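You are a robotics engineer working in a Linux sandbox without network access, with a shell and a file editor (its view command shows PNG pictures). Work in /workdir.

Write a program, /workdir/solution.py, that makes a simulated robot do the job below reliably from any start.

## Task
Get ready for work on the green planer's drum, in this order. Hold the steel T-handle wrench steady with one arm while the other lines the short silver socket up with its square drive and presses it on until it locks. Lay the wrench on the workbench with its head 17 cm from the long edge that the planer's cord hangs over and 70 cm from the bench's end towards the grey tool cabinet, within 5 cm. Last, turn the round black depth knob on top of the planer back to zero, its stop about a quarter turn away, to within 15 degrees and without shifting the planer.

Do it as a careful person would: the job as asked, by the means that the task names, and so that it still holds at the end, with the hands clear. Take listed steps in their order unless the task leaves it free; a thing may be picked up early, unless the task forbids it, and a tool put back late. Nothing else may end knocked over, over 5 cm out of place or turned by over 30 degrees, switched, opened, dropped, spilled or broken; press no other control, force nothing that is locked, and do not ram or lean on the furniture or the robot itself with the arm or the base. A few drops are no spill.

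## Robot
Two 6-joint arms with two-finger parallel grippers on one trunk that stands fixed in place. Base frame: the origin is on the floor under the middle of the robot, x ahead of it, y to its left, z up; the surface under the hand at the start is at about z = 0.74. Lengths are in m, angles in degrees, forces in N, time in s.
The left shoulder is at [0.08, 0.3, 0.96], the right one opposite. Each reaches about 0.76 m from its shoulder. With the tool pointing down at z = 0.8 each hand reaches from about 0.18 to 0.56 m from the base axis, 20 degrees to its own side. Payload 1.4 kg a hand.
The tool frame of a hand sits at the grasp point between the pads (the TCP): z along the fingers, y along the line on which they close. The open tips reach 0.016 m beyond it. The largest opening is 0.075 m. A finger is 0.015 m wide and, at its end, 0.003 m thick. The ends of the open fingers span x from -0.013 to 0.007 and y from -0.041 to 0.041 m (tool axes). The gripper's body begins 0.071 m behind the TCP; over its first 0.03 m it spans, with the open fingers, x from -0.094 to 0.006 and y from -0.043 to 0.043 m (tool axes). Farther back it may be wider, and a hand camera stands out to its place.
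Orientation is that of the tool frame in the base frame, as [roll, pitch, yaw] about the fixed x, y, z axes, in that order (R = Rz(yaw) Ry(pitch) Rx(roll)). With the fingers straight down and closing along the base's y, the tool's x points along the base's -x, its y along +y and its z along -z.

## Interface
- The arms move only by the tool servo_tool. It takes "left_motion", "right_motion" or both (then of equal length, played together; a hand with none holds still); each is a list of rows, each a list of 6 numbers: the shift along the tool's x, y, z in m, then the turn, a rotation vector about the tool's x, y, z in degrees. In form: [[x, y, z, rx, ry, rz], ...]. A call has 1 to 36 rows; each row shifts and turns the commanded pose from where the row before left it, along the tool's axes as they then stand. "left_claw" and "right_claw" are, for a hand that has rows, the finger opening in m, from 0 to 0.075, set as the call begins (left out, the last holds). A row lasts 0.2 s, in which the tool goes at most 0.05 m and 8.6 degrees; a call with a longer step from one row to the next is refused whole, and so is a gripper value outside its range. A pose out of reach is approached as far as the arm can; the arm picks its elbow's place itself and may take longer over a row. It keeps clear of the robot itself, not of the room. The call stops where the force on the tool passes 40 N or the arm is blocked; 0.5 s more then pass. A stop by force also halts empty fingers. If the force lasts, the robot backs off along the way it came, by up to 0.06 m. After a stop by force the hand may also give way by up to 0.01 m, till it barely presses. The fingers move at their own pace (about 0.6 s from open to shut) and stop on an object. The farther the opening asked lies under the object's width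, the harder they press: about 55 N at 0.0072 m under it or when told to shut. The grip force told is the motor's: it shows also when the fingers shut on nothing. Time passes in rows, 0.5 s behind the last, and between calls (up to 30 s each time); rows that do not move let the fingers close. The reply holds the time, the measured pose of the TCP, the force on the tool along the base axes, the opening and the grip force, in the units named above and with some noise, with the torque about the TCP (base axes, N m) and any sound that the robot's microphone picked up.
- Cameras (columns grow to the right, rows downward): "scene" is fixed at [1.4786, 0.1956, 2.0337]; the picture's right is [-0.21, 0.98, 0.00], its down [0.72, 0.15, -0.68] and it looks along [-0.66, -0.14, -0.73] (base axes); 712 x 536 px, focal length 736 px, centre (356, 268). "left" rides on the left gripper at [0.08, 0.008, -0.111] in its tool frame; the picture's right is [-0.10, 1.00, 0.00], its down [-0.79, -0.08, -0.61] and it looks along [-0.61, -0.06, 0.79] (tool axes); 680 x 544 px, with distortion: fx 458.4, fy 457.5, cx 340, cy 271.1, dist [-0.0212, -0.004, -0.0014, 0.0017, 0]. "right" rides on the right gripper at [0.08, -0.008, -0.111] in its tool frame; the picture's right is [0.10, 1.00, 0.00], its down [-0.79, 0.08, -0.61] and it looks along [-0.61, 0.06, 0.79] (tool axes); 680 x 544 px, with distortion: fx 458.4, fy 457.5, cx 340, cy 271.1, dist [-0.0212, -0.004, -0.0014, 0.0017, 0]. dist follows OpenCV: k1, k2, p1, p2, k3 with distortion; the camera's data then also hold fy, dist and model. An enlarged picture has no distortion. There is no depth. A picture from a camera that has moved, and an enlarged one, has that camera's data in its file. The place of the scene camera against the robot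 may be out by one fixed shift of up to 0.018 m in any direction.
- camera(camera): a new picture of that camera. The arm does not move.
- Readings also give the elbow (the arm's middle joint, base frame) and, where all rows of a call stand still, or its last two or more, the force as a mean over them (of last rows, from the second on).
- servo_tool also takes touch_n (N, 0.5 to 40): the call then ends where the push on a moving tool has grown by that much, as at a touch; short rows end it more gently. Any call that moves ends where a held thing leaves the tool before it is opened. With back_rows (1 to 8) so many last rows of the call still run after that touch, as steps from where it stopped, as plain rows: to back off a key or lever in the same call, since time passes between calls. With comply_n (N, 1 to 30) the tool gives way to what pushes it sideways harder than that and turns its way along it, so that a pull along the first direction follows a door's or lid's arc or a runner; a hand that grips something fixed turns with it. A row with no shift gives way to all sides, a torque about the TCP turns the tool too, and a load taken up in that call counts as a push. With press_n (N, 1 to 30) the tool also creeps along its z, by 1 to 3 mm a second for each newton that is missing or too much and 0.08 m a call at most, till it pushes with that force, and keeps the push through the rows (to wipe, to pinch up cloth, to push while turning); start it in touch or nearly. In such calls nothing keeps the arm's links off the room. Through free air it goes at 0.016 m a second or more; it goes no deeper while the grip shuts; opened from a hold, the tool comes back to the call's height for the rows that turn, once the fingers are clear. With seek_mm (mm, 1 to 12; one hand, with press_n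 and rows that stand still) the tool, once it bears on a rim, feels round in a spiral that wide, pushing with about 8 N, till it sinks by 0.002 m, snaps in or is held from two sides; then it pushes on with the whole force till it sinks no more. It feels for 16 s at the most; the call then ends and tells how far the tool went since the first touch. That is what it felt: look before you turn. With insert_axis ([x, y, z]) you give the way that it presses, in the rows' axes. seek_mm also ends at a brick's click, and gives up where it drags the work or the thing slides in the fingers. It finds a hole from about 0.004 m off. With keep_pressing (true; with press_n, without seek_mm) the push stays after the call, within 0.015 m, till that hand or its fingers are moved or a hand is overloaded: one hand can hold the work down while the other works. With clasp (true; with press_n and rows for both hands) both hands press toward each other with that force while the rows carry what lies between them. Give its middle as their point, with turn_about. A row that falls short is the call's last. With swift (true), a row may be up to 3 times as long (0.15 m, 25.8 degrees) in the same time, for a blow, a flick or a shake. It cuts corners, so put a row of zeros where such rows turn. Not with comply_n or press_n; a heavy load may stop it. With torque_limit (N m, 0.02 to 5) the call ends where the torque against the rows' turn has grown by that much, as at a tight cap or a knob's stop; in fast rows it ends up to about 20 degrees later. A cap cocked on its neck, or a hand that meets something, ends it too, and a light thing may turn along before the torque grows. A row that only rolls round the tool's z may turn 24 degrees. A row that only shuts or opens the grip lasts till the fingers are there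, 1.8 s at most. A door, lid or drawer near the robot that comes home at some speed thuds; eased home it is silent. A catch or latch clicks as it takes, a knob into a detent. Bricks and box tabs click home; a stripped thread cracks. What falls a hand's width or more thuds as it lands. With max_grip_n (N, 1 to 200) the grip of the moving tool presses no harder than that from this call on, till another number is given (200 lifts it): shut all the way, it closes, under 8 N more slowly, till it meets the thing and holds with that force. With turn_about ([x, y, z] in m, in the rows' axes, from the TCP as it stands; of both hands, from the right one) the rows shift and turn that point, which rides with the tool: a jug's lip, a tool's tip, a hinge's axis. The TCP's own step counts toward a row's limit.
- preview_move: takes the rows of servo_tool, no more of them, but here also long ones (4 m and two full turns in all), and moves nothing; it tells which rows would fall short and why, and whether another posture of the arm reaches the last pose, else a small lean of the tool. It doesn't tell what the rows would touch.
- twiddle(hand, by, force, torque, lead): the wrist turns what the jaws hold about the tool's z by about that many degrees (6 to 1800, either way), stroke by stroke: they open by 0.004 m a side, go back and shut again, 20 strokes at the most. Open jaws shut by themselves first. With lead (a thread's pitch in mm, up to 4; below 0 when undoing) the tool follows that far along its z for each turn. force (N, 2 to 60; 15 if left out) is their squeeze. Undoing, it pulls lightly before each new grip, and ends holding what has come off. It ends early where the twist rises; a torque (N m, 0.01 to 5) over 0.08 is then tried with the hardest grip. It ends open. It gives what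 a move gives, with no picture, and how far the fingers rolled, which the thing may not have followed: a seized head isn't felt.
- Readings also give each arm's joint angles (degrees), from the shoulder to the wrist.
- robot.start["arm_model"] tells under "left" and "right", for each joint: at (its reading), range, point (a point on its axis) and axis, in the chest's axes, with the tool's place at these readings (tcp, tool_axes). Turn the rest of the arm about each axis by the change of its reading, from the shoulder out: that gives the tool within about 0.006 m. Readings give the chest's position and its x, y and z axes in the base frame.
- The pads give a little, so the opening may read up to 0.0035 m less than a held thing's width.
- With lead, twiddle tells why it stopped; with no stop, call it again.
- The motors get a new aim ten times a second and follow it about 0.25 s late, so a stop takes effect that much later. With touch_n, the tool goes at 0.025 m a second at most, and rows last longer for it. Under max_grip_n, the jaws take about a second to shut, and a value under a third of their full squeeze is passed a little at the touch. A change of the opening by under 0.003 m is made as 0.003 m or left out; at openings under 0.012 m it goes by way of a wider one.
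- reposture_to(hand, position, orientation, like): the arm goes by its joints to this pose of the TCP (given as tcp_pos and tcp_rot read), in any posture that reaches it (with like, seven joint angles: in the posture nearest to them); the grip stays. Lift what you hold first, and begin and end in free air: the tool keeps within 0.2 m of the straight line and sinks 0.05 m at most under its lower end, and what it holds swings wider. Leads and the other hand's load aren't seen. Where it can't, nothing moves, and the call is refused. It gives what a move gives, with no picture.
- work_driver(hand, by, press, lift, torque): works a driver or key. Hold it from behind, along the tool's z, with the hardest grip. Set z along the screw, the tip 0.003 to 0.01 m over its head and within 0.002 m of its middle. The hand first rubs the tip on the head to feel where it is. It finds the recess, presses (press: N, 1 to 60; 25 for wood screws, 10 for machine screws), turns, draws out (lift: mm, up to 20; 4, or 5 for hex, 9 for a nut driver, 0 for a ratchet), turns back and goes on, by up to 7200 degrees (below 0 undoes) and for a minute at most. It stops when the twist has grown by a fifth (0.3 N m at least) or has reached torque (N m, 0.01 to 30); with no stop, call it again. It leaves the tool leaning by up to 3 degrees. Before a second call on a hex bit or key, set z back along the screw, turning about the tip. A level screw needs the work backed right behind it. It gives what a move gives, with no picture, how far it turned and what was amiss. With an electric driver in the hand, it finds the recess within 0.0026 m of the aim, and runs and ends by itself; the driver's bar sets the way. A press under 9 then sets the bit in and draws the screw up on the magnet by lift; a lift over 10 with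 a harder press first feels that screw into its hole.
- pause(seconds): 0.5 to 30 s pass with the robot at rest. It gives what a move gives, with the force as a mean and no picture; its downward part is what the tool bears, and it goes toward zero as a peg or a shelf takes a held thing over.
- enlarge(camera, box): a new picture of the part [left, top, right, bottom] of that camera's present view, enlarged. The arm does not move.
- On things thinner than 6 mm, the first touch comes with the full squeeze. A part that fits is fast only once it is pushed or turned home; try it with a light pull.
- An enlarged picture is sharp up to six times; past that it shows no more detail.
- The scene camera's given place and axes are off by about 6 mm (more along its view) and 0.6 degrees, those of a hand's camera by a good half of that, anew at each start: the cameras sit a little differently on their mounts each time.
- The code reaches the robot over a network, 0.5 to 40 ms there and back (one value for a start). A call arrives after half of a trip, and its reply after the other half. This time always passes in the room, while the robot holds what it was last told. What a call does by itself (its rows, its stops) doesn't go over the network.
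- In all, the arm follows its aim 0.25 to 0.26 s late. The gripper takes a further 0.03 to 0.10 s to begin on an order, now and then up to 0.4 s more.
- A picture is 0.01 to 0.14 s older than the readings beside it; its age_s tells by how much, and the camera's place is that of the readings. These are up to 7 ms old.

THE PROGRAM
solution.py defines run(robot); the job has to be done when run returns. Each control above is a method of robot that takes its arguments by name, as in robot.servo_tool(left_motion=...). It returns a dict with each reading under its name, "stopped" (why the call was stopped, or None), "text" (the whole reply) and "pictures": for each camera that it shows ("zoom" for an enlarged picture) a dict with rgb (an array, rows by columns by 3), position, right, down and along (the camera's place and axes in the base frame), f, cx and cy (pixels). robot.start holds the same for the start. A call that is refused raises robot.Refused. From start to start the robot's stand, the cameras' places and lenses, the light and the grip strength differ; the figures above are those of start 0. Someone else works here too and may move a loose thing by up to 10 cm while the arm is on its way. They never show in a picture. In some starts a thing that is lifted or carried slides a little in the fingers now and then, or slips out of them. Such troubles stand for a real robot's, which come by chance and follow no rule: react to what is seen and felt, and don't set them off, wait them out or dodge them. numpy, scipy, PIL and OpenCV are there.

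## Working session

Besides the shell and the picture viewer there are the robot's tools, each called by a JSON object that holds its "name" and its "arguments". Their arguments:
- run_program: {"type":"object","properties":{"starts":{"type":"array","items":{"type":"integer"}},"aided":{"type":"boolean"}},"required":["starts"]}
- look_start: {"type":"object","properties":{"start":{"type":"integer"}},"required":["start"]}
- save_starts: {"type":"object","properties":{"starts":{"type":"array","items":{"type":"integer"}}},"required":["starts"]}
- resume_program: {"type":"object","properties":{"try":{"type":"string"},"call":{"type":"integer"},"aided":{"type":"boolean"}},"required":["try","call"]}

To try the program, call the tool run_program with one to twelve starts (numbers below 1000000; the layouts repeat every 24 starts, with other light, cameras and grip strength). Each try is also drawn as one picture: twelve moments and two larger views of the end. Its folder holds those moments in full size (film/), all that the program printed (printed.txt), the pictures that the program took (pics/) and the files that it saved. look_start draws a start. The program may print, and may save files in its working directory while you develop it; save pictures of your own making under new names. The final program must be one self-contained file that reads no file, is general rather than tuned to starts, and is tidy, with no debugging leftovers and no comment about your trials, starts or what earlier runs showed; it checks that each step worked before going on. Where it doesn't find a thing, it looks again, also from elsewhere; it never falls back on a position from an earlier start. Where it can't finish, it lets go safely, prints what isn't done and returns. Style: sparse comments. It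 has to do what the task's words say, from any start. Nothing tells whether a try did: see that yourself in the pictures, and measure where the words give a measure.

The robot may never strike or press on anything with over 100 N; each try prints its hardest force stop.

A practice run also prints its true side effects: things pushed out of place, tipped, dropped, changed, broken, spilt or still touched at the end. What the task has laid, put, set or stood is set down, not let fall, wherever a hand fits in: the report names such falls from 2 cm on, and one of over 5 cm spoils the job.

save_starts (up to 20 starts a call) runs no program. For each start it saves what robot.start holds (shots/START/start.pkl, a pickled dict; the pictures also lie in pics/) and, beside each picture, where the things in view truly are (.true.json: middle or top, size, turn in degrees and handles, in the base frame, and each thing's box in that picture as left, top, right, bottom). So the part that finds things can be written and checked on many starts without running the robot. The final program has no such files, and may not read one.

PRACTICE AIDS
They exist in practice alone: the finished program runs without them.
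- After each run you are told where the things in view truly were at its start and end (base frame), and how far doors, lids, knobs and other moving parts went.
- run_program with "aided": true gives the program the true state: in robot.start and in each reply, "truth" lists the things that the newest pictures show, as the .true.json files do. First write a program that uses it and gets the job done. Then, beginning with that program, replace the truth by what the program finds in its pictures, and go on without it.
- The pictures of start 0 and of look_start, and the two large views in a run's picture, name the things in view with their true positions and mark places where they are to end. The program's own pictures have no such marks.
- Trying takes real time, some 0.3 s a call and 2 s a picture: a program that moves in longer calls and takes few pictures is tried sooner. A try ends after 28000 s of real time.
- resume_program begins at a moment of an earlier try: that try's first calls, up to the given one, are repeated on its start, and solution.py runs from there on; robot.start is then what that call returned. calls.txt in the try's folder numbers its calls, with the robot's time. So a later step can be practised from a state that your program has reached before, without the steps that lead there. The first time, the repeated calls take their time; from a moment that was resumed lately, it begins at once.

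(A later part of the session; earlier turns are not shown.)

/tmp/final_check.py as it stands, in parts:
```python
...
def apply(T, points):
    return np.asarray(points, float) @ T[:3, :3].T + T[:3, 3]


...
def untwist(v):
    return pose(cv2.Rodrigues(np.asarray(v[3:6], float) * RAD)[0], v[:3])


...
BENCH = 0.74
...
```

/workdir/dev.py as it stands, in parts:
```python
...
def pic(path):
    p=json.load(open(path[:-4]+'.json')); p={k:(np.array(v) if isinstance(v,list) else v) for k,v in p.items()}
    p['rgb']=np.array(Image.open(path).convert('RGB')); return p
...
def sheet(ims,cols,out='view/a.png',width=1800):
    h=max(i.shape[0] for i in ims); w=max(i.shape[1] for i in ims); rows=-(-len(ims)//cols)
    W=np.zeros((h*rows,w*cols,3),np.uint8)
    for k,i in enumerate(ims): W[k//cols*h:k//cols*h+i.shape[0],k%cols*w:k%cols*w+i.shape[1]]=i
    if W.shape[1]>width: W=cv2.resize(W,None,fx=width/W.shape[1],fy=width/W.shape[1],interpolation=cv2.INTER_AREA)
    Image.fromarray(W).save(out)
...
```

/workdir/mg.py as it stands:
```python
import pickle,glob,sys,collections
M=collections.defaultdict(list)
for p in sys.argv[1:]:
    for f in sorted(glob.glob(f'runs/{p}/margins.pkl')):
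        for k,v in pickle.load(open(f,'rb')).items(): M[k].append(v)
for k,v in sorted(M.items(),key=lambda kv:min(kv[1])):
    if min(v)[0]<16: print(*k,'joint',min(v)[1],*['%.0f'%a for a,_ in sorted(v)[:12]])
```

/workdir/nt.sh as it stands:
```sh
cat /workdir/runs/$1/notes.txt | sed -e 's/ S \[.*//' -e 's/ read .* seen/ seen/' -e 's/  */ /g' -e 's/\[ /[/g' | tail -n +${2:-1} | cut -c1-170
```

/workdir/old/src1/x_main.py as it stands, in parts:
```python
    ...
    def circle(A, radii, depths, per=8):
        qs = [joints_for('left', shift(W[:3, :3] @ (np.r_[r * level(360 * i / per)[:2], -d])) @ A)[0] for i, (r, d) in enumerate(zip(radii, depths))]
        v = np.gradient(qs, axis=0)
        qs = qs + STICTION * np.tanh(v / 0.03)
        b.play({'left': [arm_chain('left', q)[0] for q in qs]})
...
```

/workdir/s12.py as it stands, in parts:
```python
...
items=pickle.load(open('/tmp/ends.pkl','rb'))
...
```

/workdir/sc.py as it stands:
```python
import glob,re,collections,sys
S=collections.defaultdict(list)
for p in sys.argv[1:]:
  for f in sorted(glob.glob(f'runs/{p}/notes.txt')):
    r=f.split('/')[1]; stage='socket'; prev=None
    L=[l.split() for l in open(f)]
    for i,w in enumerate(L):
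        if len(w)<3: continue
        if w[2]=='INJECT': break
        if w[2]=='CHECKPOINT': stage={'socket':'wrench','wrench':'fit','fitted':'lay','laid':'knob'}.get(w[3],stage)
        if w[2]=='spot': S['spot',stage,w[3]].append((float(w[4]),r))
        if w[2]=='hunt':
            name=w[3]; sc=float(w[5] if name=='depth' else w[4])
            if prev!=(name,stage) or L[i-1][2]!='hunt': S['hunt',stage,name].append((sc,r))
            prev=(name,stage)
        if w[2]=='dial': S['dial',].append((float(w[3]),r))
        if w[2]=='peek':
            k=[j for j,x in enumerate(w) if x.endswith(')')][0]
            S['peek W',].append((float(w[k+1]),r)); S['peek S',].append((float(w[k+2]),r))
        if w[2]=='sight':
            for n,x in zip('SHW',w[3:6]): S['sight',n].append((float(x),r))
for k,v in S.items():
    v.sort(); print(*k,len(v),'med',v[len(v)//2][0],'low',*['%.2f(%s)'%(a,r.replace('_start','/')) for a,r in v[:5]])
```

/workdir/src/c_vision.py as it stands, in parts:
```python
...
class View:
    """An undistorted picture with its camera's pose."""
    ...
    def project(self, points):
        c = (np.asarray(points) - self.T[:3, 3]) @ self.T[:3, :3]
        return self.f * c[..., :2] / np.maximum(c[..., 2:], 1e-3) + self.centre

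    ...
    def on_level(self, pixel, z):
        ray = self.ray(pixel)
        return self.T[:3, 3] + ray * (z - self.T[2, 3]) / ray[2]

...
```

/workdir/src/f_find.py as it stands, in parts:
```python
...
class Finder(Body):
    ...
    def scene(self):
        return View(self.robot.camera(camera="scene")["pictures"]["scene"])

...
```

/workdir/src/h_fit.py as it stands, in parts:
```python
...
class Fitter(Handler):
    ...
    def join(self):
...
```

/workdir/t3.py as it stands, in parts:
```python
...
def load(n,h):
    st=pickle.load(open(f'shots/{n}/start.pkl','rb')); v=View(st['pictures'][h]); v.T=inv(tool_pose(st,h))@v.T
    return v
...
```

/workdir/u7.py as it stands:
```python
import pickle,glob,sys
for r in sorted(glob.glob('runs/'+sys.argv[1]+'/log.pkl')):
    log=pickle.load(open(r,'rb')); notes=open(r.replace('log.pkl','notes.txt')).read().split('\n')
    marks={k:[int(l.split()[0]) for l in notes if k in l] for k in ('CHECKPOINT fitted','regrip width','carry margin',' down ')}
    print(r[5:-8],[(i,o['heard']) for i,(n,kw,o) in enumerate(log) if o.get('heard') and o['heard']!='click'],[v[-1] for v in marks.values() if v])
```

{"name": "run_program", "arguments": {"starts": [307,311,480,483,486,504,481,484,487,489,482,485], "aided": true}}

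```text
start 307: the program ran to its end; ended at 276 s after 128 calls; force stops 0; side effects: none; picture: runs/046_start307/film.png
truly, at the start (base frame, m): sliding t-handle middle [0.493, -0.107, 0.781], turned -45.0 degrees; workbench middle top [0.5, 0.08, 0.74], turned -90.0 degrees; planer depth knob middle [0.583, 0.272, 0.814], turned to 90.0 degrees (shut 0.0, open 240.0); ten millimetre socket middle [0.42, -0.25, 0.762], turned -90.0 degrees; try square middle [0.331, 0.434, 0.744], turned 48.0 degrees; planer front shoe middle [0.583, 0.278, 0.744], slid to 0.0007 (shut 0.0, open 0.002); electric planer middle [0.575, 0.408, 0.813], turned -89.0 degrees; t-handle bar middle [0.493, -0.104, 0.788], slid to -0.0 (shut 0.115, open -0.111); steel parts dish middle [0.5, -0.1, 0.761], turned -90.0 degrees; wax tin lid middle [0.5, -0.6, 0.767], turned -90.0 degrees; wax tin middle [0.5, -0.6, 0.755], turned -90.0 degrees; clamp bolt middle [0.648, 0.099, 0.745], turned -64.0 degrees
truly, at the end (base frame, m): sliding t-handle middle [0.368, 0.03, 0.751], turned -4.0 degrees; workbench middle top [0.5, 0.08, 0.74], turned -90.0 degrees; planer depth knob middle [0.584, 0.272, 0.814], turned to 0.0 degrees (shut 0.0, open 240.0); try square middle [0.333, 0.435, 0.744], turned 48.0 degrees; electric planer middle [0.575, 0.408, 0.813], turned -89.0 degrees; planer front shoe middle [0.584, 0.277, 0.744], slid to 0.0 (shut 0.0, open 0.002); steel parts dish middle [0.5, -0.1, 0.761], turned -90.0 degrees; ten millimetre socket middle [0.37, 0.06, 0.751], turned -4.0 degrees; t-handle bar middle [0.365, 0.024, 0.751], slid to -0.0004 (shut 0.115, open -0.111); wax tin lid middle [0.5, -0.6, 0.767], turned -90.0 degrees; wax tin middle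 [0.5, -0.6, 0.755], turned -90.0 degrees; clamp bolt middle [0.648, 0.099, 0.745], turned -64.0 degrees
truly, parts that move: planer depth knob turns from 0 (shut) to 240 (open) degrees: 90 at the start, -0 to 90 on the way, 0 at the end; planer front shoe slides from 0 (shut) to 2 (open) mm: 0.7 at the start, 0 to 0.7 on the way, 0 at the end; t-handle bar slides from 115 (shut) to -111 (open) mm: -0 at the start, -0.6 to -0 on the way, -0.4 at the end; planer drum turns from 0 (shut) to 360 (open) degrees: 2.9 at the start, 2.9 to 3.3 on the way, 3.3 at the end

start 311: the program ran to its end; ended at 260 s after 119 calls; force stops 0; side effects: none; picture: runs/046_start311/film.png
truly, at the start (base frame, m): sliding t-handle middle [0.493, -0.107, 0.781], turned -45.0 degrees; workbench middle top [0.5, 0.08, 0.74], turned -90.0 degrees; planer depth knob middle [0.583, 0.272, 0.814], turned to 90.0 degrees (shut 0.0, open 240.0); ten millimetre socket middle [0.42, -0.25, 0.762], turned -90.0 degrees; try square middle [0.331, 0.434, 0.744], turned 48.0 degrees; planer front shoe middle [0.583, 0.278, 0.744], slid to 0.0007 (shut 0.0, open 0.002); t-handle bar middle [0.493, -0.104, 0.788], slid to -0.0 (shut 0.115, open -0.111); electric planer middle [0.575, 0.408, 0.813], turned -89.0 degrees; steel parts dish middle [0.5, -0.1, 0.761], turned -90.0 degrees; wax tin lid middle [0.5, -0.6, 0.767], turned -90.0 degrees; wax tin middle [0.5, -0.6, 0.755], turned -90.0 degrees; clamp bolt middle [0.648, 0.099, 0.745], turned -64.0 degrees
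truly, at the end (base frame, m): sliding t-handle middle [0.365, 0.026, 0.751], turned -6.0 degrees; workbench middle top [0.5, 0.08, 0.74], turned -90.0 degrees; planer depth knob middle [0.584, 0.272, 0.814], turned to 0.0 degrees (shut 0.0, open 240.0); try square middle [0.333, 0.435, 0.744], turned 48.0 degrees; electric planer middle [0.575, 0.408, 0.813], turned -89.0 degrees; planer front shoe middle [0.583, 0.278, 0.744], slid to 0.0 (shut 0.0, open 0.002); steel parts dish middle [0.5, -0.1, 0.761], turned -90.0 degrees; ten millimetre socket middle [0.369, 0.056, 0.751], turned 108.0 degrees; t-handle bar middle [0.363, 0.02, 0.751], slid to 0.0003 (shut 0.115, open -0.111); wax tin lid middle [0.5, -0.6, 0.767], turned -90.0 degrees; wax tin middle [0.5, -0.6, 0.755], turned -90.0 degrees; clamp bolt middle [0.648, 0.099, 0.745], turned -64.0 degrees
truly, parts that move: planer depth knob turns from 0 (shut) to 240 (open) degrees: 90 at the start, -0 to 90 on the way, 0 at the end; planer front shoe slides from 0 (shut) to 2 (open) mm: 0.7 at the start, 0 to 0.7 on the way, 0 at the end; t-handle bar slides from 115 (shut) to -111 (open) mm: -0 at the start, -0.1 to 0.4 on the way, 0.3 at the end; planer drum turns from 0 (shut) to 360 (open) degrees: 2.9 at the start, 2.9 to 3.2 on the way, 3.2 at the end

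start 480: the program ran to its end; ended at 277 s after 123 calls; force stops 0; side effects: none; picture: runs/046_start480/film.png
truly, at the start (base frame, m): sliding t-handle middle [0.543, -0.157, 0.781], turned -45.0 degrees; workbench middle top [0.55, 0.03, 0.74], turned -90.0 degrees; planer depth knob middle [0.633, 0.222, 0.814], turned to 90.0 degrees (shut 0.0, open 240.0); ten millimetre socket middle [0.47, -0.3, 0.762], turned -90.0 degrees; try square middle [0.381, 0.384, 0.744], turned 48.0 degrees; t-handle bar middle [0.543, -0.154, 0.788], slid to -0.0 (shut 0.115, open -0.111); steel parts dish middle [0.55, -0.15, 0.761], turned -90.0 degrees; electric planer middle [0.624, 0.358, 0.813], turned -89.0 degrees; planer front shoe middle [0.633, 0.228, 0.744], slid to 0.0007 (shut 0.0, open 0.002); wax tin lid middle [0.55, -0.65, 0.767], turned -90.0 degrees; wax tin middle [0.55, -0.65, 0.755], turned -90.0 degrees; clamp bolt middle [0.698, 0.049, 0.745], turned -64.0 degrees
truly, at the end (base frame, m): sliding t-handle middle [0.417, -0.042, 0.751], turned -5.0 degrees; workbench middle top [0.55, 0.03, 0.74], turned -90.0 degrees; planer depth knob middle [0.633, 0.221, 0.814], turned to 0.0 degrees (shut 0.0, open 240.0); try square middle [0.384, 0.386, 0.744], turned 48.0 degrees; steel parts dish middle [0.55, -0.15, 0.761], turned -90.0 degrees; electric planer middle [0.624, 0.358, 0.813], turned -89.0 degrees; t-handle bar middle [0.415, -0.048, 0.751], slid to -0.0001 (shut 0.115, open -0.111); planer front shoe middle [0.633, 0.227, 0.744], slid to 0.0 (shut 0.0, open 0.002); ten millimetre socket middle [0.42, -0.012, 0.751], turned -4.0 degrees; wax tin lid middle [0.55, -0.65, 0.767], turned -90.0 degrees; wax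 tin middle [0.55, -0.65, 0.755], turned -90.0 degrees
truly, parts that move: planer depth knob turns from 0 (shut) to 240 (open) degrees: 90 at the start, -0 to 90 on the way, 0 at the end; t-handle bar slides from 115 (shut) to -111 (open) mm: -0 at the start, -1.2 to -0 on the way, -0.1 at the end; planer front shoe slides from 0 (shut) to 2 (open) mm: 0.7 at the start, 0 to 0.7 on the way, 0 at the end; planer trigger slides from 0 (shut) to 7 (open) mm: -0 at the start, -0 to -0 on the way, -0 at the end; planer drum turns from 0 (shut) to 360 (open) degrees: 1.9 at the start, 1.9 to 1.9 on the way, 1.9 at the end

start 483: the program ran to its end; ended at 278 s after 126 calls; force stops 0; side effects: none; picture: runs/046_start483/film.png
truly, at the start (base frame, m): sliding t-handle middle [0.543, -0.157, 0.781], turned -45.0 degrees; workbench middle top [0.55, 0.03, 0.74], turned -90.0 degrees; planer depth knob middle [0.633, 0.222, 0.814], turned to 90.0 degrees (shut 0.0, open 240.0); ten millimetre socket middle [0.47, -0.3, 0.762], turned -90.0 degrees; try square middle [0.381, 0.384, 0.744], turned 48.0 degrees; t-handle bar middle [0.543, -0.154, 0.788], slid to -0.0 (shut 0.115, open -0.111); steel parts dish middle [0.55, -0.15, 0.761], turned -90.0 degrees; electric planer middle [0.624, 0.358, 0.813], turned -89.0 degrees; planer front shoe middle [0.633, 0.228, 0.744], slid to 0.0007 (shut 0.0, open 0.002); wax tin lid middle [0.55, -0.65, 0.767], turned -90.0 degrees; wax tin middle [0.55, -0.65, 0.755], turned -90.0 degrees; clamp bolt middle [0.698, 0.049, 0.745], turned -64.0 degrees
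truly, at the end (base frame, m): sliding t-handle middle [0.418, -0.026, 0.751], turned -6.0 degrees; workbench middle top [0.55, 0.03, 0.74], turned -90.0 degrees; planer depth knob middle [0.634, 0.221, 0.814], turned to 0.1 degrees (shut 0.0, open 240.0); try square middle [0.384, 0.386, 0.744], turned 48.0 degrees; steel parts dish middle [0.55, -0.15, 0.761], turned -90.0 degrees; electric planer middle [0.624, 0.358, 0.813], turned -89.0 degrees; t-handle bar middle [0.415, -0.032, 0.751], slid to -0.0001 (shut 0.115, open -0.111); planer front shoe middle [0.633, 0.227, 0.744], slid to 0.0 (shut 0.0, open 0.002); ten millimetre socket middle [0.421, 0.004, 0.751], turned -6.0 degrees; wax tin lid middle [0.55, -0.65, 0.767], turned -90.0 degrees; wax tin middle [0.55, -0.65, 0.755], turned -90.0 degrees
truly, parts that move: planer depth knob turns from 0 (shut) to 240 (open) degrees: 90 at the start, -0 to 90 on the way, 0.1 at the end; t-handle bar slides from 115 (shut) to -111 (open) mm: -0 at the start, -0.3 to -0 on the way, -0.1 at the end; planer front shoe slides from 0 (shut) to 2 (open) mm: 0.7 at the start, 0 to 0.7 on the way, 0 at the end; planer drum turns from 0 (shut) to 360 (open) degrees: 1.9 at the start, 1.9 to 1.9 on the way, 1.9 at the end

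start 486: the program ran to its end; ended at 267 s after 121 calls; force stops 0; side effects: none; picture: runs/046_start486/film.png
truly, at the start (base frame, m): sliding t-handle middle [0.543, -0.157, 0.781], turned -45.0 degrees; workbench middle top [0.55, 0.03, 0.74], turned -90.0 degrees; planer depth knob middle [0.633, 0.222, 0.814], turned to 90.0 degrees (shut 0.0, open 240.0); ten millimetre socket middle [0.47, -0.3, 0.762], turned -90.0 degrees; try square middle [0.381, 0.384, 0.744], turned 48.0 degrees; t-handle bar middle [0.543, -0.154, 0.788], slid to -0.0 (shut 0.115, open -0.111); steel parts dish middle [0.55, -0.15, 0.761], turned -90.0 degrees; electric planer middle [0.624, 0.358, 0.813], turned -89.0 degrees; planer front shoe middle [0.633, 0.228, 0.744], slid to 0.0007 (shut 0.0, open 0.002); wax tin lid middle [0.55, -0.65, 0.767], turned -90.0 degrees; wax tin middle [0.55, -0.65, 0.755], turned -90.0 degrees; clamp bolt middle [0.698, 0.049, 0.745], turned -64.0 degrees
truly, at the end (base frame, m): sliding t-handle middle [0.416, -0.005, 0.751], turned -6.0 degrees; workbench middle top [0.55, 0.03, 0.74], turned -90.0 degrees; planer depth knob middle [0.634, 0.221, 0.814], turned to 0.0 degrees (shut 0.0, open 240.0); try square middle [0.383, 0.386, 0.744], turned 48.0 degrees; steel parts dish middle [0.55, -0.15, 0.761], turned -90.0 degrees; electric planer middle [0.624, 0.358, 0.813], turned -89.0 degrees; ten millimetre socket middle [0.419, 0.025, 0.751], turned -6.0 degrees; planer front shoe middle [0.633, 0.227, 0.744], slid to 0.0 (shut 0.0, open 0.002); t-handle bar middle [0.413, -0.012, 0.751], slid to 0.0002 (shut 0.115, open -0.111); wax tin lid middle [0.55, -0.65, 0.767], turned -90.0 degrees; wax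 tin middle [0.55, -0.65, 0.755], turned -90.0 degrees
truly, parts that move: planer depth knob turns from 0 (shut) to 240 (open) degrees: 90 at the start, -0 to 90 on the way, 0 at the end; t-handle bar slides from 115 (shut) to -111 (open) mm: -0 at the start, -0 to 0.2 on the way, 0.2 at the end; planer front shoe slides from 0 (shut) to 2 (open) mm: 0.7 at the start, 0 to 0.7 on the way, 0 at the end

start 504: the program ran to its end; ended at 268 s after 119 calls; force stops 0; side effects: none; picture: runs/046_start504/film.png
truly, at the start (base frame, m): sliding t-handle middle [0.543, -0.157, 0.781], turned -45.0 degrees; workbench middle top [0.55, 0.03, 0.74], turned -90.0 degrees; planer depth knob middle [0.633, 0.222, 0.814], turned to 90.0 degrees (shut 0.0, open 240.0); ten millimetre socket middle [0.47, -0.3, 0.762], turned -90.0 degrees; try square middle [0.381, 0.384, 0.744], turned 48.0 degrees; t-handle bar middle [0.543, -0.154, 0.788], slid to -0.0 (shut 0.115, open -0.111); steel parts dish middle [0.55, -0.15, 0.761], turned -90.0 degrees; electric planer middle [0.624, 0.358, 0.813], turned -89.0 degrees; planer front shoe middle [0.633, 0.228, 0.744], slid to 0.0007 (shut 0.0, open 0.002); wax tin lid middle [0.55, -0.65, 0.767], turned -90.0 degrees; wax tin middle [0.55, -0.65, 0.755], turned -90.0 degrees; clamp bolt middle [0.698, 0.049, 0.745], turned -64.0 degrees
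truly, at the end (base frame, m): sliding t-handle middle [0.421, -0.029, 0.751], turned -5.0 degrees; workbench middle top [0.55, 0.03, 0.74], turned -90.0 degrees; planer depth knob middle [0.634, 0.221, 0.814], turned to 0.0 degrees (shut 0.0, open 240.0); try square middle [0.383, 0.386, 0.744], turned 48.0 degrees; steel parts dish middle [0.55, -0.15, 0.761], turned -90.0 degrees; second clamp plate middle [0.632, 0.283, 0.785], turned 91.0 degrees; electric planer middle [0.624, 0.358, 0.813], turned -89.0 degrees; planer drum middle [0.632, 0.289, 0.765], turned to 3.2 degrees (shut 0.0, open 360.0); t-handle bar middle [0.417, -0.035, 0.751], slid to -0.001 (shut 0.115, open -0.111); planer front shoe middle [0.634, 0.227, 0.744], slid to 0.0 (shut 0.0, open 0.002); ten millimetre socket middle [0.423, 0.001, 0.751], turned -5.0 degrees; wax tin lid middle [0.55, -0.65, 0.767], turned -90.0 degrees; wax tin middle [0.55, -0.65, 0.755], turned -90.0 degrees
truly, parts that move: planer depth knob turns from 0 (shut) to 240 (open) degrees: 90 at the start, -0 to 90 on the way, 0 at the end; t-handle bar slides from 115 (shut) to -111 (open) mm: -0 at the start, -1 to -0 on the way, -1 at the end; planer front shoe slides from 0 (shut) to 2 (open) mm: 0.7 at the start, 0 to 0.7 on the way, 0 at the end; planer drum turns from 0 (shut) to 360 (open) degrees: 1.9 at the start, 1.9 to 3.2 on the way, 3.2 at the end

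start 481: the program ran to its end; ended at 280 s after 131 calls; force stops 0; side effects: none; picture: runs/046_start481/film.png
truly, at the start (base frame, m): sliding t-handle middle [0.543, -0.107, 0.781], turned -45.0 degrees; workbench middle top [0.55, 0.08, 0.74], turned -90.0 degrees; planer depth knob middle [0.631, 0.272, 0.814], turned to 90.0 degrees (shut 0.0, open 240.0); ten millimetre socket middle [0.47, -0.25, 0.762], turned -90.0 degrees; try square middle [0.381, 0.434, 0.744], turned 48.0 degrees; t-handle bar middle [0.543, -0.104, 0.788], slid to -0.0 (shut 0.115, open -0.111); planer front shoe middle [0.631, 0.278, 0.744], slid to 0.0007 (shut 0.0, open 0.002); electric planer middle [0.625, 0.409, 0.813], turned -90.0 degrees; steel parts dish middle [0.55, -0.1, 0.761], turned -90.0 degrees; wax tin lid middle [0.55, -0.6, 0.767], turned -90.0 degrees; wax tin middle [0.55, -0.6, 0.755], turned -90.0 degrees; clamp bolt middle [0.698, 0.099, 0.745], turned -64.0 degrees
truly, at the end (base frame, m): sliding t-handle middle [0.412, 0.033, 0.751], turned -6.0 degrees; workbench middle top [0.55, 0.08, 0.74], turned -90.0 degrees; planer depth knob middle [0.631, 0.272, 0.814], turned to 0.0 degrees (shut 0.0, open 240.0); try square middle [0.383, 0.435, 0.744], turned 48.0 degrees; ten millimetre socket middle [0.415, 0.063, 0.751], turned -5.0 degrees; electric planer middle [0.624, 0.409, 0.813], turned -90.0 degrees; planer front shoe middle [0.631, 0.278, 0.744], slid to 0.0 (shut 0.0, open 0.002); steel parts dish middle [0.55, -0.1, 0.761], turned -90.0 degrees; t-handle bar middle [0.409, 0.026, 0.751], slid to -0.0006 (shut 0.115, open -0.111); wax tin lid middle [0.55, -0.6, 0.767], turned -90.0 degrees; wax tin middle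 [0.55, -0.6, 0.755], turned -90.0 degrees; clamp bolt middle [0.698, 0.099, 0.745], turned -64.0 degrees
truly, parts that move: planer depth knob turns from 0 (shut) to 240 (open) degrees: 90 at the start, 0 to 90 on the way, 0 at the end; t-handle bar slides from 115 (shut) to -111 (open) mm: -0 at the start, -0.8 to -0 on the way, -0.6 at the end; planer front shoe slides from 0 (shut) to 2 (open) mm: 0.7 at the start, 0 to 0.7 on the way, 0 at the end

start 484: the program ran to its end; ended at 261 s after 118 calls; force stops 0; side effects: none; picture: runs/046_start484/film.png
truly, at the start (base frame, m): sliding t-handle middle [0.543, -0.107, 0.781], turned -45.0 degrees; workbench middle top [0.55, 0.08, 0.74], turned -90.0 degrees; planer depth knob middle [0.631, 0.272, 0.814], turned to 90.0 degrees (shut 0.0, open 240.0); ten millimetre socket middle [0.47, -0.25, 0.762], turned -90.0 degrees; try square middle [0.381, 0.434, 0.744], turned 48.0 degrees; t-handle bar middle [0.543, -0.104, 0.788], slid to -0.0 (shut 0.115, open -0.111); planer front shoe middle [0.631, 0.278, 0.744], slid to 0.0007 (shut 0.0, open 0.002); electric planer middle [0.625, 0.409, 0.813], turned -90.0 degrees; steel parts dish middle [0.55, -0.1, 0.761], turned -90.0 degrees; wax tin lid middle [0.55, -0.6, 0.767], turned -90.0 degrees; wax tin middle [0.55, -0.6, 0.755], turned -90.0 degrees; clamp bolt middle [0.698, 0.099, 0.745], turned -64.0 degrees
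truly, at the end (base frame, m): sliding t-handle middle [0.42, 0.028, 0.751], turned -4.0 degrees; workbench middle top [0.55, 0.08, 0.74], turned -90.0 degrees; planer depth knob middle [0.63, 0.272, 0.814], turned to 0.0 degrees (shut 0.0, open 240.0); try square middle [0.383, 0.435, 0.744], turned 48.0 degrees; ten millimetre socket middle [0.422, 0.058, 0.751], turned -4.0 degrees; electric planer middle [0.624, 0.409, 0.813], turned -90.0 degrees; steel parts dish middle [0.55, -0.1, 0.761], turned -90.0 degrees; planer front shoe middle [0.63, 0.278, 0.744], slid to 0.0 (shut 0.0, open 0.002); t-handle bar middle [0.418, 0.022, 0.751], slid to 0.0005 (shut 0.115, open -0.111); wax tin lid middle [0.55, -0.6, 0.767], turned -90.0 degrees; wax tin middle [0.55, -0.6, 0.755], turned -90.0 degrees; clamp bolt middle [0.698, 0.099, 0.745], turned -64.0 degrees
truly, parts that move: planer depth knob turns from 0 (shut) to 240 (open) degrees: 90 at the start, -0 to 90 on the way, 0 at the end; t-handle bar slides from 115 (shut) to -111 (open) mm: -0 at the start, -0 to 0.5 on the way, 0.5 at the end; planer front shoe slides from 0 (shut) to 2 (open) mm: 0.7 at the start, 0 to 0.7 on the way, 0 at the end; planer trigger slides from 0 (shut) to 7 (open) mm: -0 at the start, -0 to -0 on the way, -0 at the end

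start 487: the program ran to its end; ended at 286 s after 132 calls; force stops 0; side effects: none; picture: runs/046_start487/film.png
truly, at the start (base frame, m): sliding t-handle middle [0.543, -0.107, 0.781], turned -45.0 degrees; workbench middle top [0.55, 0.08, 0.74], turned -90.0 degrees; planer depth knob middle [0.631, 0.272, 0.814], turned to 90.0 degrees (shut 0.0, open 240.0); ten millimetre socket middle [0.47, -0.25, 0.762], turned -90.0 degrees; try square middle [0.381, 0.434, 0.744], turned 48.0 degrees; t-handle bar middle [0.543, -0.104, 0.788], slid to -0.0 (shut 0.115, open -0.111); planer front shoe middle [0.631, 0.278, 0.744], slid to 0.0007 (shut 0.0, open 0.002); electric planer middle [0.625, 0.409, 0.813], turned -90.0 degrees; steel parts dish middle [0.55, -0.1, 0.761], turned -90.0 degrees; wax tin lid middle [0.55, -0.6, 0.767], turned -90.0 degrees; wax tin middle [0.55, -0.6, 0.755], turned -90.0 degrees; clamp bolt middle [0.698, 0.099, 0.745], turned -64.0 degrees
truly, at the end (base frame, m): sliding t-handle middle [0.418, 0.019, 0.751], turned -3.0 degrees; workbench middle top [0.55, 0.08, 0.74], turned -90.0 degrees; planer depth knob middle [0.631, 0.272, 0.814], turned to 0.0 degrees (shut 0.0, open 240.0); try square middle [0.383, 0.435, 0.744], turned 48.0 degrees; ten millimetre socket middle [0.42, 0.05, 0.751], turned -3.0 degrees; electric planer middle [0.624, 0.409, 0.813], turned -90.0 degrees; planer front shoe middle [0.631, 0.278, 0.744], slid to 0.0 (shut 0.0, open 0.002); steel parts dish middle [0.55, -0.1, 0.761], turned -90.0 degrees; t-handle bar middle [0.415, 0.013, 0.751], slid to -0.0005 (shut 0.115, open -0.111); wax tin lid middle [0.55, -0.6, 0.767], turned -90.0 degrees; wax tin middle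 [0.55, -0.6, 0.755], turned -90.0 degrees; clamp bolt middle [0.698, 0.099, 0.745], turned -64.0 degrees
truly, parts that move: planer depth knob turns from 0 (shut) to 240 (open) degrees: 90 at the start, -0 to 90 on the way, 0 at the end; t-handle bar slides from 115 (shut) to -111 (open) mm: -0 at the start, -0.5 to -0 on the way, -0.5 at the end; planer front shoe slides from 0 (shut) to 2 (open) mm: 0.7 at the start, 0 to 0.7 on the way, 0 at the end; planer trigger slides from 0 (shut) to 7 (open) mm: -0 at the start, -0 to -0 on the way, -0 at the end; planer drum turns from 0 (shut) to 360 (open) degrees: 2.2 at the start, 2.2 to 2.6 on the way, 2.6 at the end

start 489: the program ran to its end; ended at 286 s after 132 calls; force stops 0; side effects: none; picture: runs/046_start489/film.png
truly, at the start (base frame, m): sliding t-handle middle [0.543, -0.107, 0.781], turned -45.0 degrees; workbench middle top [0.55, 0.08, 0.74], turned -90.0 degrees; planer depth knob middle [0.631, 0.272, 0.814], turned to 90.0 degrees (shut 0.0, open 240.0); ten millimetre socket middle [0.47, -0.25, 0.762], turned -90.0 degrees; try square middle [0.381, 0.434, 0.744], turned 48.0 degrees; t-handle bar middle [0.543, -0.104, 0.788], slid to -0.0 (shut 0.115, open -0.111); planer front shoe middle [0.631, 0.278, 0.744], slid to 0.0007 (shut 0.0, open 0.002); electric planer middle [0.625, 0.409, 0.813], turned -90.0 degrees; steel parts dish middle [0.55, -0.1, 0.761], turned -90.0 degrees; wax tin lid middle [0.55, -0.6, 0.767], turned -90.0 degrees; wax tin middle [0.55, -0.6, 0.755], turned -90.0 degrees; clamp bolt middle [0.698, 0.099, 0.745], turned -64.0 degrees
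truly, at the end (base frame, m): sliding t-handle middle [0.418, 0.029, 0.751], turned -6.0 degrees; workbench middle top [0.55, 0.08, 0.74], turned -90.0 degrees; planer depth knob middle [0.631, 0.272, 0.814], turned to 0.0 degrees (shut 0.0, open 240.0); try square middle [0.383, 0.435, 0.744], turned 48.0 degrees; ten millimetre socket middle [0.421, 0.059, 0.751], turned -6.0 degrees; planer drum middle [0.631, 0.34, 0.765], turned to 2.7 degrees (shut 0.0, open 360.0); electric planer middle [0.625, 0.409, 0.813], turned -90.0 degrees; steel parts dish middle [0.55, -0.1, 0.761], turned -90.0 degrees; planer front shoe middle [0.631, 0.278, 0.744], slid to 0.0 (shut 0.0, open 0.002); t-handle bar middle [0.415, 0.023, 0.751], slid to 0.0001 (shut 0.115, open -0.111); wax tin lid middle [0.55, -0.6, 0.767], turned -90.0 degrees; wax tin middle [0.55, -0.6, 0.755], turned -90.0 degrees; clamp bolt middle [0.698, 0.099, 0.745], turned -64.0 degrees
truly, parts that move: planer depth knob turns from 0 (shut) to 240 (open) degrees: 90 at the start, -0 to 90 on the way, 0 at the end; t-handle bar slides from 115 (shut) to -111 (open) mm: -0 at the start, -0 to 0.1 on the way, 0.1 at the end; planer front shoe slides from 0 (shut) to 2 (open) mm: 0.7 at the start, 0 to 0.7 on the way, 0 at the end; planer drum turns from 0 (shut) to 360 (open) degrees: 2.2 at the start, 2.2 to 2.7 on the way, 2.7 at the end

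start 482: the program ran to its end; ended at 276 s after 125 calls; force stops 0; side effects: none; picture: runs/046_start482/film.png
truly, at the start (base frame, m): sliding t-handle middle [0.493, -0.107, 0.781], turned -45.0 degrees; workbench middle top [0.5, 0.08, 0.74], turned -90.0 degrees; planer depth knob middle [0.583, 0.272, 0.814], turned to 90.0 degrees (shut 0.0, open 240.0); ten millimetre socket middle [0.42, -0.25, 0.762], turned -90.0 degrees; try square middle [0.331, 0.434, 0.744], turned 48.0 degrees; planer front shoe middle [0.583, 0.278, 0.744], slid to 0.0007 (shut 0.0, open 0.002); t-handle bar middle [0.493, -0.104, 0.788], slid to -0.0 (shut 0.115, open -0.111); electric planer middle [0.575, 0.408, 0.813], turned -89.0 degrees; steel parts dish middle [0.5, -0.1, 0.761], turned -90.0 degrees; wax tin lid middle [0.5, -0.6, 0.767], turned -90.0 degrees; wax tin middle [0.5, -0.6, 0.755], turned -90.0 degrees; clamp bolt middle [0.648, 0.099, 0.745], turned -64.0 degrees
truly, at the end (base frame, m): sliding t-handle middle [0.372, 0.014, 0.751], turned -5.0 degrees; workbench middle top [0.5, 0.08, 0.74], turned -90.0 degrees; planer depth knob middle [0.583, 0.272, 0.814], turned to 0.0 degrees (shut 0.0, open 240.0); try square middle [0.333, 0.435, 0.744], turned 48.0 degrees; electric planer middle [0.575, 0.408, 0.813], turned -89.0 degrees; planer front shoe middle [0.583, 0.278, 0.744], slid to 0.0 (shut 0.0, open 0.002); steel parts dish middle [0.5, -0.1, 0.761], turned -90.0 degrees; ten millimetre socket middle [0.375, 0.044, 0.751], turned -5.0 degrees; t-handle bar middle [0.37, 0.008, 0.751], slid to 0.0002 (shut 0.115, open -0.111); wax tin lid middle [0.5, -0.6, 0.767], turned -90.0 degrees; wax tin middle [0.5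, -0.6, 0.755], turned -90.0 degrees; clamp bolt middle [0.648, 0.099, 0.745], turned -64.0 degrees
truly, parts that move: planer depth knob turns from 0 (shut) to 240 (open) degrees: 90 at the start, 0 to 90 on the way, 0 at the end; planer front shoe slides from 0 (shut) to 2 (open) mm: 0.7 at the start, 0 to 0.7 on the way, 0 at the end; t-handle bar slides from 115 (shut) to -111 (open) mm: -0 at the start, -0 to 0.2 on the way, 0.2 at the end; planer drum turns from 0 (shut) to 360 (open) degrees: 3 at the start, 3 to 3.4 on the way, 3.4 at the end

start 485: the program ran to its end; ended at 282 s after 128 calls; force stops 0; side effects: none; picture: runs/046_start485/film.png
truly, at the start (base frame, m): sliding t-handle middle [0.493, -0.107, 0.781], turned -45.0 degrees; workbench middle top [0.5, 0.08, 0.74], turned -90.0 degrees; planer depth knob middle [0.583, 0.272, 0.814], turned to 90.0 degrees (shut 0.0, open 240.0); ten millimetre socket middle [0.42, -0.25, 0.762], turned -90.0 degrees; try square middle [0.331, 0.434, 0.744], turned 48.0 degrees; planer front shoe middle [0.583, 0.278, 0.744], slid to 0.0007 (shut 0.0, open 0.002); electric planer middle [0.575, 0.408, 0.813], turned -89.0 degrees; t-handle bar middle [0.493, -0.104, 0.788], slid to -0.0 (shut 0.115, open -0.111); steel parts dish middle [0.5, -0.1, 0.761], turned -90.0 degrees; wax tin lid middle [0.5, -0.6, 0.767], turned -90.0 degrees; wax tin middle [0.5, -0.6, 0.755], turned -90.0 degrees; clamp bolt middle [0.648, 0.099, 0.745], turned -64.0 degrees
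truly, at the end (base frame, m): sliding t-handle middle [0.37, 0.023, 0.751], turned -1.0 degrees; workbench middle top [0.5, 0.08, 0.74], turned -90.0 degrees; planer depth knob middle [0.583, 0.272, 0.814], turned to 0.0 degrees (shut 0.0, open 240.0); try square middle [0.333, 0.435, 0.744], turned 48.0 degrees; planer drum middle [0.582, 0.34, 0.765], turned to 3.5 degrees (shut 0.0, open 360.0); electric planer middle [0.575, 0.408, 0.813], turned -89.0 degrees; planer front shoe middle [0.583, 0.278, 0.744], slid to 0.0 (shut 0.0, open 0.002); steel parts dish middle [0.5, -0.1, 0.761], turned -90.0 degrees; ten millimetre socket middle [0.37, 0.054, 0.751], turned -1.0 degrees; t-handle bar middle [0.367, 0.017, 0.751], slid to -0.0004 (shut 0.115, open -0.111); wax tin lid middle [0.5, -0.6, 0.767], turned -90.0 degrees; wax tin middle [0.5, -0.6, 0.755], turned -90.0 degrees; clamp bolt middle [0.648, 0.099, 0.745], turned -64.0 degrees
truly, parts that move: planer depth knob turns from 0 (shut) to 240 (open) degrees: 90 at the start, -0 to 90 on the way, 0 at the end; planer front shoe slides from 0 (shut) to 2 (open) mm: 0.7 at the start, 0 to 0.7 on the way, 0 at the end; t-handle bar slides from 115 (shut) to -111 (open) mm: -0 at the start, -0.5 to -0 on the way, -0.4 at the end; planer trigger slides from 0 (shut) to 7 (open) mm: -0 at the start, -0 to -0 on the way, -0 at the end; planer drum turns from 0 (shut) to 360 (open) degrees: 2.9 at the start, 2.9 to 3.5 on the way, 3.5 at the end
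```

```bash
cd /workdir && export OMP_NUM_THREADS=1; python sc.py '046_*'; python mg.py '046_*'; python u7.py '046_*' | cut -c1-150; for r in runs/046_*; do echo -n "$(basename $r) "; sh nt.sh $(basename $r) | grep -e " laid \[" -e bench -e "hand end" -e caught | cut -c10-52 | tr '\n' ' '; echo; done
```

```text
hunt socket socket 24 med 0.52 low 0.44(046/307) 0.45(046/485) 0.46(046/311) 0.46(046/487) 0.47(046/484)
spot socket right 24 med 0.55 low 0.50(046/307) 0.50(046/504) 0.51(046/487) 0.52(046/307) 0.52(046/311)
spot socket left 24 med 0.49 low 0.42(046/485) 0.44(046/484) 0.46(046/484) 0.46(046/485) 0.46(046/486)
hunt wrench wrench 12 med 0.6 low 0.49(046/504) 0.52(046/487) 0.53(046/485) 0.55(046/307) 0.57(046/480)
spot wrench right 24 med 0.52 low 0.45(046/504) 0.46(046/504) 0.47(046/311) 0.48(046/487) 0.49(046/307)
peek W 13 med 0.56 low 0.50(046/307) 0.51(046/487) 0.52(046/504) 0.53(046/311) 0.54(046/480)
peek S 13 med 0.69 low 0.33(046/481) 0.40(046/307) 0.68(046/487) 0.68(046/504) 0.69(046/311)
sight S 34 med 0.54 low 0.45(046/504) 0.48(046/480) 0.49(046/481) 0.50(046/481) 0.50(046/481)
sight H 34 med 0.57 low 0.46(046/485) 0.49(046/307) 0.49(046/307) 0.52(046/485) 0.53(046/489)
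sight W 34 med 0.72 low 0.59(046/485) 0.60(046/480) 0.62(046/480) 0.63(046/311) 0.64(046/307)
spot lay left 24 med 0.49 low 0.38(046/480) 0.40(046/480) 0.42(046/484) 0.43(046/481) 0.43(046/484)
hunt lay wrench 12 med 0.46 low 0.40(046/307) 0.40(046/311) 0.45(046/481) 0.45(046/484) 0.45(046/489)
hunt knob depth 36 med 2.36 low 2.02(046/504) 2.05(046/504) 2.12(046/480) 2.17(046/480) 2.17(046/485)
dial 36 med 2.32 low 2.08(046/504) 2.08(046/504) 2.15(046/504) 2.20(046/480) 2.20(046/480)
spot knob left 60 med 0.49 low 0.41(046/307) 0.41(046/307) 0.44(046/307) 0.44(046/480) 0.44(046/481)
lay_wrench.hand_over right joint 4 8 8 8 8 8 8 8 8 8 8 8 8
hand_over.park right joint 4 9 9 9 9 9 9 9 9 9 9 9 9
join.catch left joint 6 9 9 12 12 12 13 13 13 13 15 17 21
assemble.get_wrench left joint 4 10 10 10 11 11 11 11 11 11 11 11 11
assemble.align left joint 4 10 11 11 11 11 11 11 11 11 11 11 11
046_start307 [(57, 'snap')] [60, 74, 81]
046_start311 [(53, 'snap')] [56, 70, 78]
046_start480 [(52, 'snap')] [55, 69, 79]
046_start481 [(59, 'snap')] [62, 78, 87]
046_start482 [(55, 'snap')] [58, 73, 83]
046_start483 [(56, 'snap')] [59, 73, 84]
046_start484 [(52, 'snap')] [55, 69, 77]
046_start485 [(56, 'snap')] [59, 74, 82]
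046_start486 [(53, 'snap')] [56, 70, 80]
046_start487 [(64, 'snap')] [67, 82, 90]
046_start489 [(63, 'snap')] [66, 81, 90]
046_start504 [(52, 'snap')] [55, 69, 76]
046_start307 bench [0.202 0. 0.74 ] 0 -0.64  caught (1 -1) [-6.024 -5.298 -19.168 0.804  laid [-4.516 -2.553 10.8 ] snap 
046_start311 bench [0.21 0.002 0.74 ] 0.50 -0.69  caught (-1 -1) [2.288 -1.395 -17.68 0.682   laid [-4.715 -2.133 10.8 ] snap 
046_start480 bench [0.258 -0.002 0.74 ] -0.50 -0.77  caught (-1 -1) [-1.41 1.88 -18.154 1.063 -  laid [-4.731 0.906 10.8 ] snap 
046_start481 bench [0.246 0.002 0.74 ] 0.50 -0.68  caught (1 -1) [0.777 1.483 -17.441 1.402 -  laid [-9.086 -0.555 10.8 ] snap 
046_start482 bench [0.192 0.002 0.74 ] 0.50 -0.70  caught (1 -1) [0.494 0.805 -19.352 0.409 -  laid [0.728 -2.293 10.8 ] snap 
046_start483 bench [0.255 0.002 0.74 ] 0.50 -0.73  caught (1 -1) [0.471 -0.673 -19.886 0.93 -  laid [-2.373 0.947 10.8 ] snap 
046_start484 bench [0.273 -0.002 0.74 ] -0.50 -0.66  caught (1 -1) [-1.184 0.652 -18.17 0.866 -  laid [-4.869 -1.479 10.8 ] snap 
046_start485 bench [0.207 -0.004 0.74 ] -1.00 -0.66  caught (1 -1) [-3.815 -1.957 -17.084 0.72   laid [-1.112 -5.063 10.8 ] snap 
046_start486 bench [0.234 0.002 0.74 ] 0.50 -0.71  caught (-1 -1) [1.095 -2.342 -16.78 0.796   laid [-4.104 3.106 10.8 ] snap 
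046_start487 bench [0.247 0. 0.74 ] 0 -0.69  caught (1 -1) [-2.244 -0.868 -17.126 0.634  laid [-2.627 0.115 10.8 ] snap 
046_start489 bench [0.249 0.002 0.74 ] 0.50 -0.69  caught (1 -1) [-0.489 -0.121 -19.163 1.119  laid [-2.88 -0.193 10.8 ] snap 
046_start504 bench [0.255 -0.002 0.74 ] -0.50 -0.71  caught (1 -1) [-2.781 -2.029 -18.093 1.082  laid [-2.811 -1.736 10.8 ] snap 
```

```bash
cd /workdir && export OMP_NUM_THREADS=1; cat > /tmp/t6.py <<'E'
import os; os.chdir('/workdir')
exec(open('dev.py').read())
ims=[]
for run in sys.argv[1:]:
    s=pickle.load(open(f'runs/{run}/state_laid.pkl','rb'))
    f=sorted(glob.glob(f'runs/{run}/pics/*scene.png'))[2]
    v=View(pic(f)); E=s['edge']; print(run,v.T[:3,3],s['end'],[(h,(o*1000).round().tolist()) for h,o in s['offsets']])
    c=v.project(apply(E,[0.05,s['end'],0])); x0,y0=np.clip(c-60,0,None).astype(int)
    im=cv2.resize(v.rgb,None,fx=5,fy=5,interpolation=cv2.INTER_CUBIC)
    for p in v.project(apply(E,[(x,s['end'],0) for x in np.arange(0,0.2,0.01)]+[(0,s['end']+y,0) for y in np.arange(0,0.3,0.01)])):
        cv2.circle(im,tuple(((p+.5)*5).astype(int).tolist()),2,(255,0,0),-1)
    ims.append(im[y0*5:y0*5+600,x0*5:x0*5+600])
sheet(ims,3)
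E
python /tmp/t6.py 046_start480 046_start486 046_start482
```

```text
046_start480 [1.61 0.59 1.72] -0.7710000000000002 [(None, [0.0, 0.0, 0.0]), ('right', [-0.0, 38.0, 4.0]), ('right', [-11.0, 45.0, -0.0]), ('left', [-10.0, 23.0, 8.0]), ('right', [-1.0, 38.0, 4.0]), ('left', [-5.0, 22.0, 10.0])]
046_start486 [1.01 0.64 1.74] -0.7110000000000002 [(None, [0.0, 0.0, 0.0]), ('right', [16.0, -5.0, 1.0]), ('right', [16.0, 3.0, 0.0]), ('left', [12.0, 4.0, -5.0]), ('right', [16.0, -5.0, -0.0]), ('left', [17.0, 1.0, 10.0])]
046_start482 [1.17 0.65 1.59] -0.7020000000000002 [(None, [0.0, 0.0, 0.0]), ('right', [10.0, 19.0, 4.0]), ('right', [10.0, 26.0, 0.0]), ('left', [8.0, 14.0, -2.0]), ('right', [9.0, 21.0, 5.0]), ('left', [8.0, 16.0, 10.0])]
```

View /workdir/view/a.png

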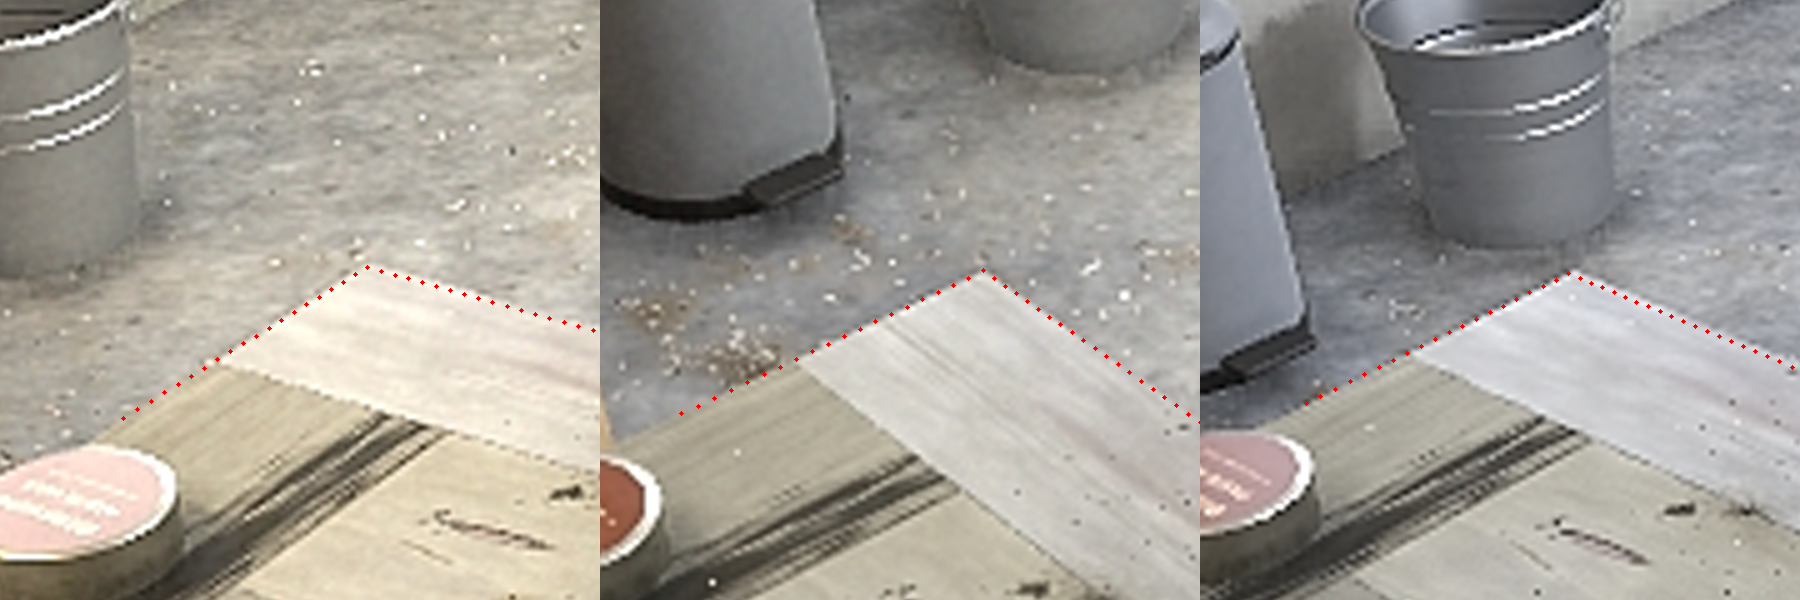

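```bash
cd /workdir && export OMP_NUM_THREADS=1; cat > /tmp/t7.py <<'E'
import os; os.chdir('/workdir')
exec(open('dev.py').read())
from scipy.optimize import least_squares
res=[]
for s in range(72):
    f=glob.glob(f'shots/{s}/pics/*scene.png')[0]; v=View(pic(f))
    th=json.load(open(f[:-4]+'.true.json'))['things']
    top=[t for t in th if 'workbench' in t['name']][0]['top']
    use=[t for t in th if t['name'] in('sliding t-handle','planer depth knob','ten millimetre socket','wax tin lid','wax tin','clamp bolt','steel parts dish') and 'box' in t and min(t['box'][:2])>1]
    P=np.array([t['centre'] for t in use]); B=np.array([[(t['box'][0]+t['box'][2])/2,(t['box'][1]+t['box'][3])/2] for t in use])-0.5
    T0=v.T.copy()
    def r(x):
        v.T=T0@untwist(x); return np.r_[(v.project(P)-B).ravel()/0.7,x[:3]/0.012,x[3:]/0.6]
    x=least_squares(r,np.zeros(6),x_scale=[.01]*3+[.6]*3,loss='soft_l1').x
    corner=np.array([top[0]-0.25,top[1]-0.75,BENCH]); goal=np.array([top[0]-0.13,top[1]-0.05,BENCH])
    v.T=T0@untwist(x); px=v.project([corner,goal]); v.T=T0
    e=[v.on_level(p,BENCH)-q for p,q in zip(px,(corner,goal))]
    res.append(((e[0]-e[1])[1]*1000,s,*x[3:],*T0[:3,3]))
res=np.array(res); print('sd',res[:,0].std(),'rot sd',res[:,2:5].std(0),'max',abs(res[:,2:5]).max(0)); print(res[np.argsort(-abs(res[:,0]))[:8]])
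print(res[:,5:].min(0),res[:,5:].max(0))
E
python /tmp/t7.py; python - <<'E'
import glob,pickle,numpy as np
o=[]
for f in sorted(glob.glob('/workdir/runs/0[34]*/notes.txt')):
    L=[l for l in open(f) if ' laid [' in l]
    if not L: continue
    log=pickle.load(open(f.replace('notes.txt','log.pkl'),'rb')); tr={}
    for n,k,r in log:
        for t in r.get('truth') or []: tr[t['name']]=t
    if 'sliding t-handle' not in tr: continue
    top=[t for k,t in tr.items() if 'workbench' in k][0]['top']
    m=np.array(L[-1].split('[')[1].split(']')[0].split(),float)
    o.append((f.split('/')[-2],((np.array(tr['sliding t-handle']['centre'][:2])-[top[0]-0.13,top[1]-0.05])*1000-m[:2]).round()))
print(' '.join('%s:%d,%d'%(a.split('start')[1],*b) for a,b in o))
E
```

```text
sd 8.511700970620867 rot sd [0.29 0.3  0.4 ] max [0.93 0.93 1.3 ]
[[-22.42  47.    -0.75   0.01   0.63   1.2    0.54   1.64]
 [-21.54  44.    -0.5    0.23  -1.3    1.32  -0.18   1.59]
 [ 21.06  24.     0.28   0.04   0.89   1.26   0.63   1.5 ]
 [ 20.63  48.     0.4    0.05   0.9    1.38   0.3    1.58]
 [ 18.03  40.     0.49  -0.33   0.62   1.33   0.67   1.97]
 [-16.22  52.    -0.45  -0.34   0.07   1.32   0.51   1.57]
 [-15.15  31.    -0.42   0.46   0.48   1.27   0.84   1.94]
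 [ 14.54  67.     0.12  -0.77   0.24   1.2    0.4    1.71]]
[ 0.74 -0.49  1.5 ] [1.64 0.86 2.16]
37:-2,-10 37:-2,-10 0:2,3 1:6,-1 37:-1,-10 3:4,-11 4:1,-6 5:7,13 6:1,-13 5:6,13 7:1,-6 2:1,-5 45:-1,-9 46:2,-9 555:2,-8 6:0,-13 808:8,2 0:3,3 1:5,0 3:4,-11 4:2,-7 0:2,4 1:5,0 307:2,3 311:-23,-4 307:3,3 311:0,-2 480:2,-23 481:1,4 482:1,-14 483:0,-7 484:5,-1 485:1,-2 486:0,12 487:1,-11 489:1,-1 504:4,-7
```

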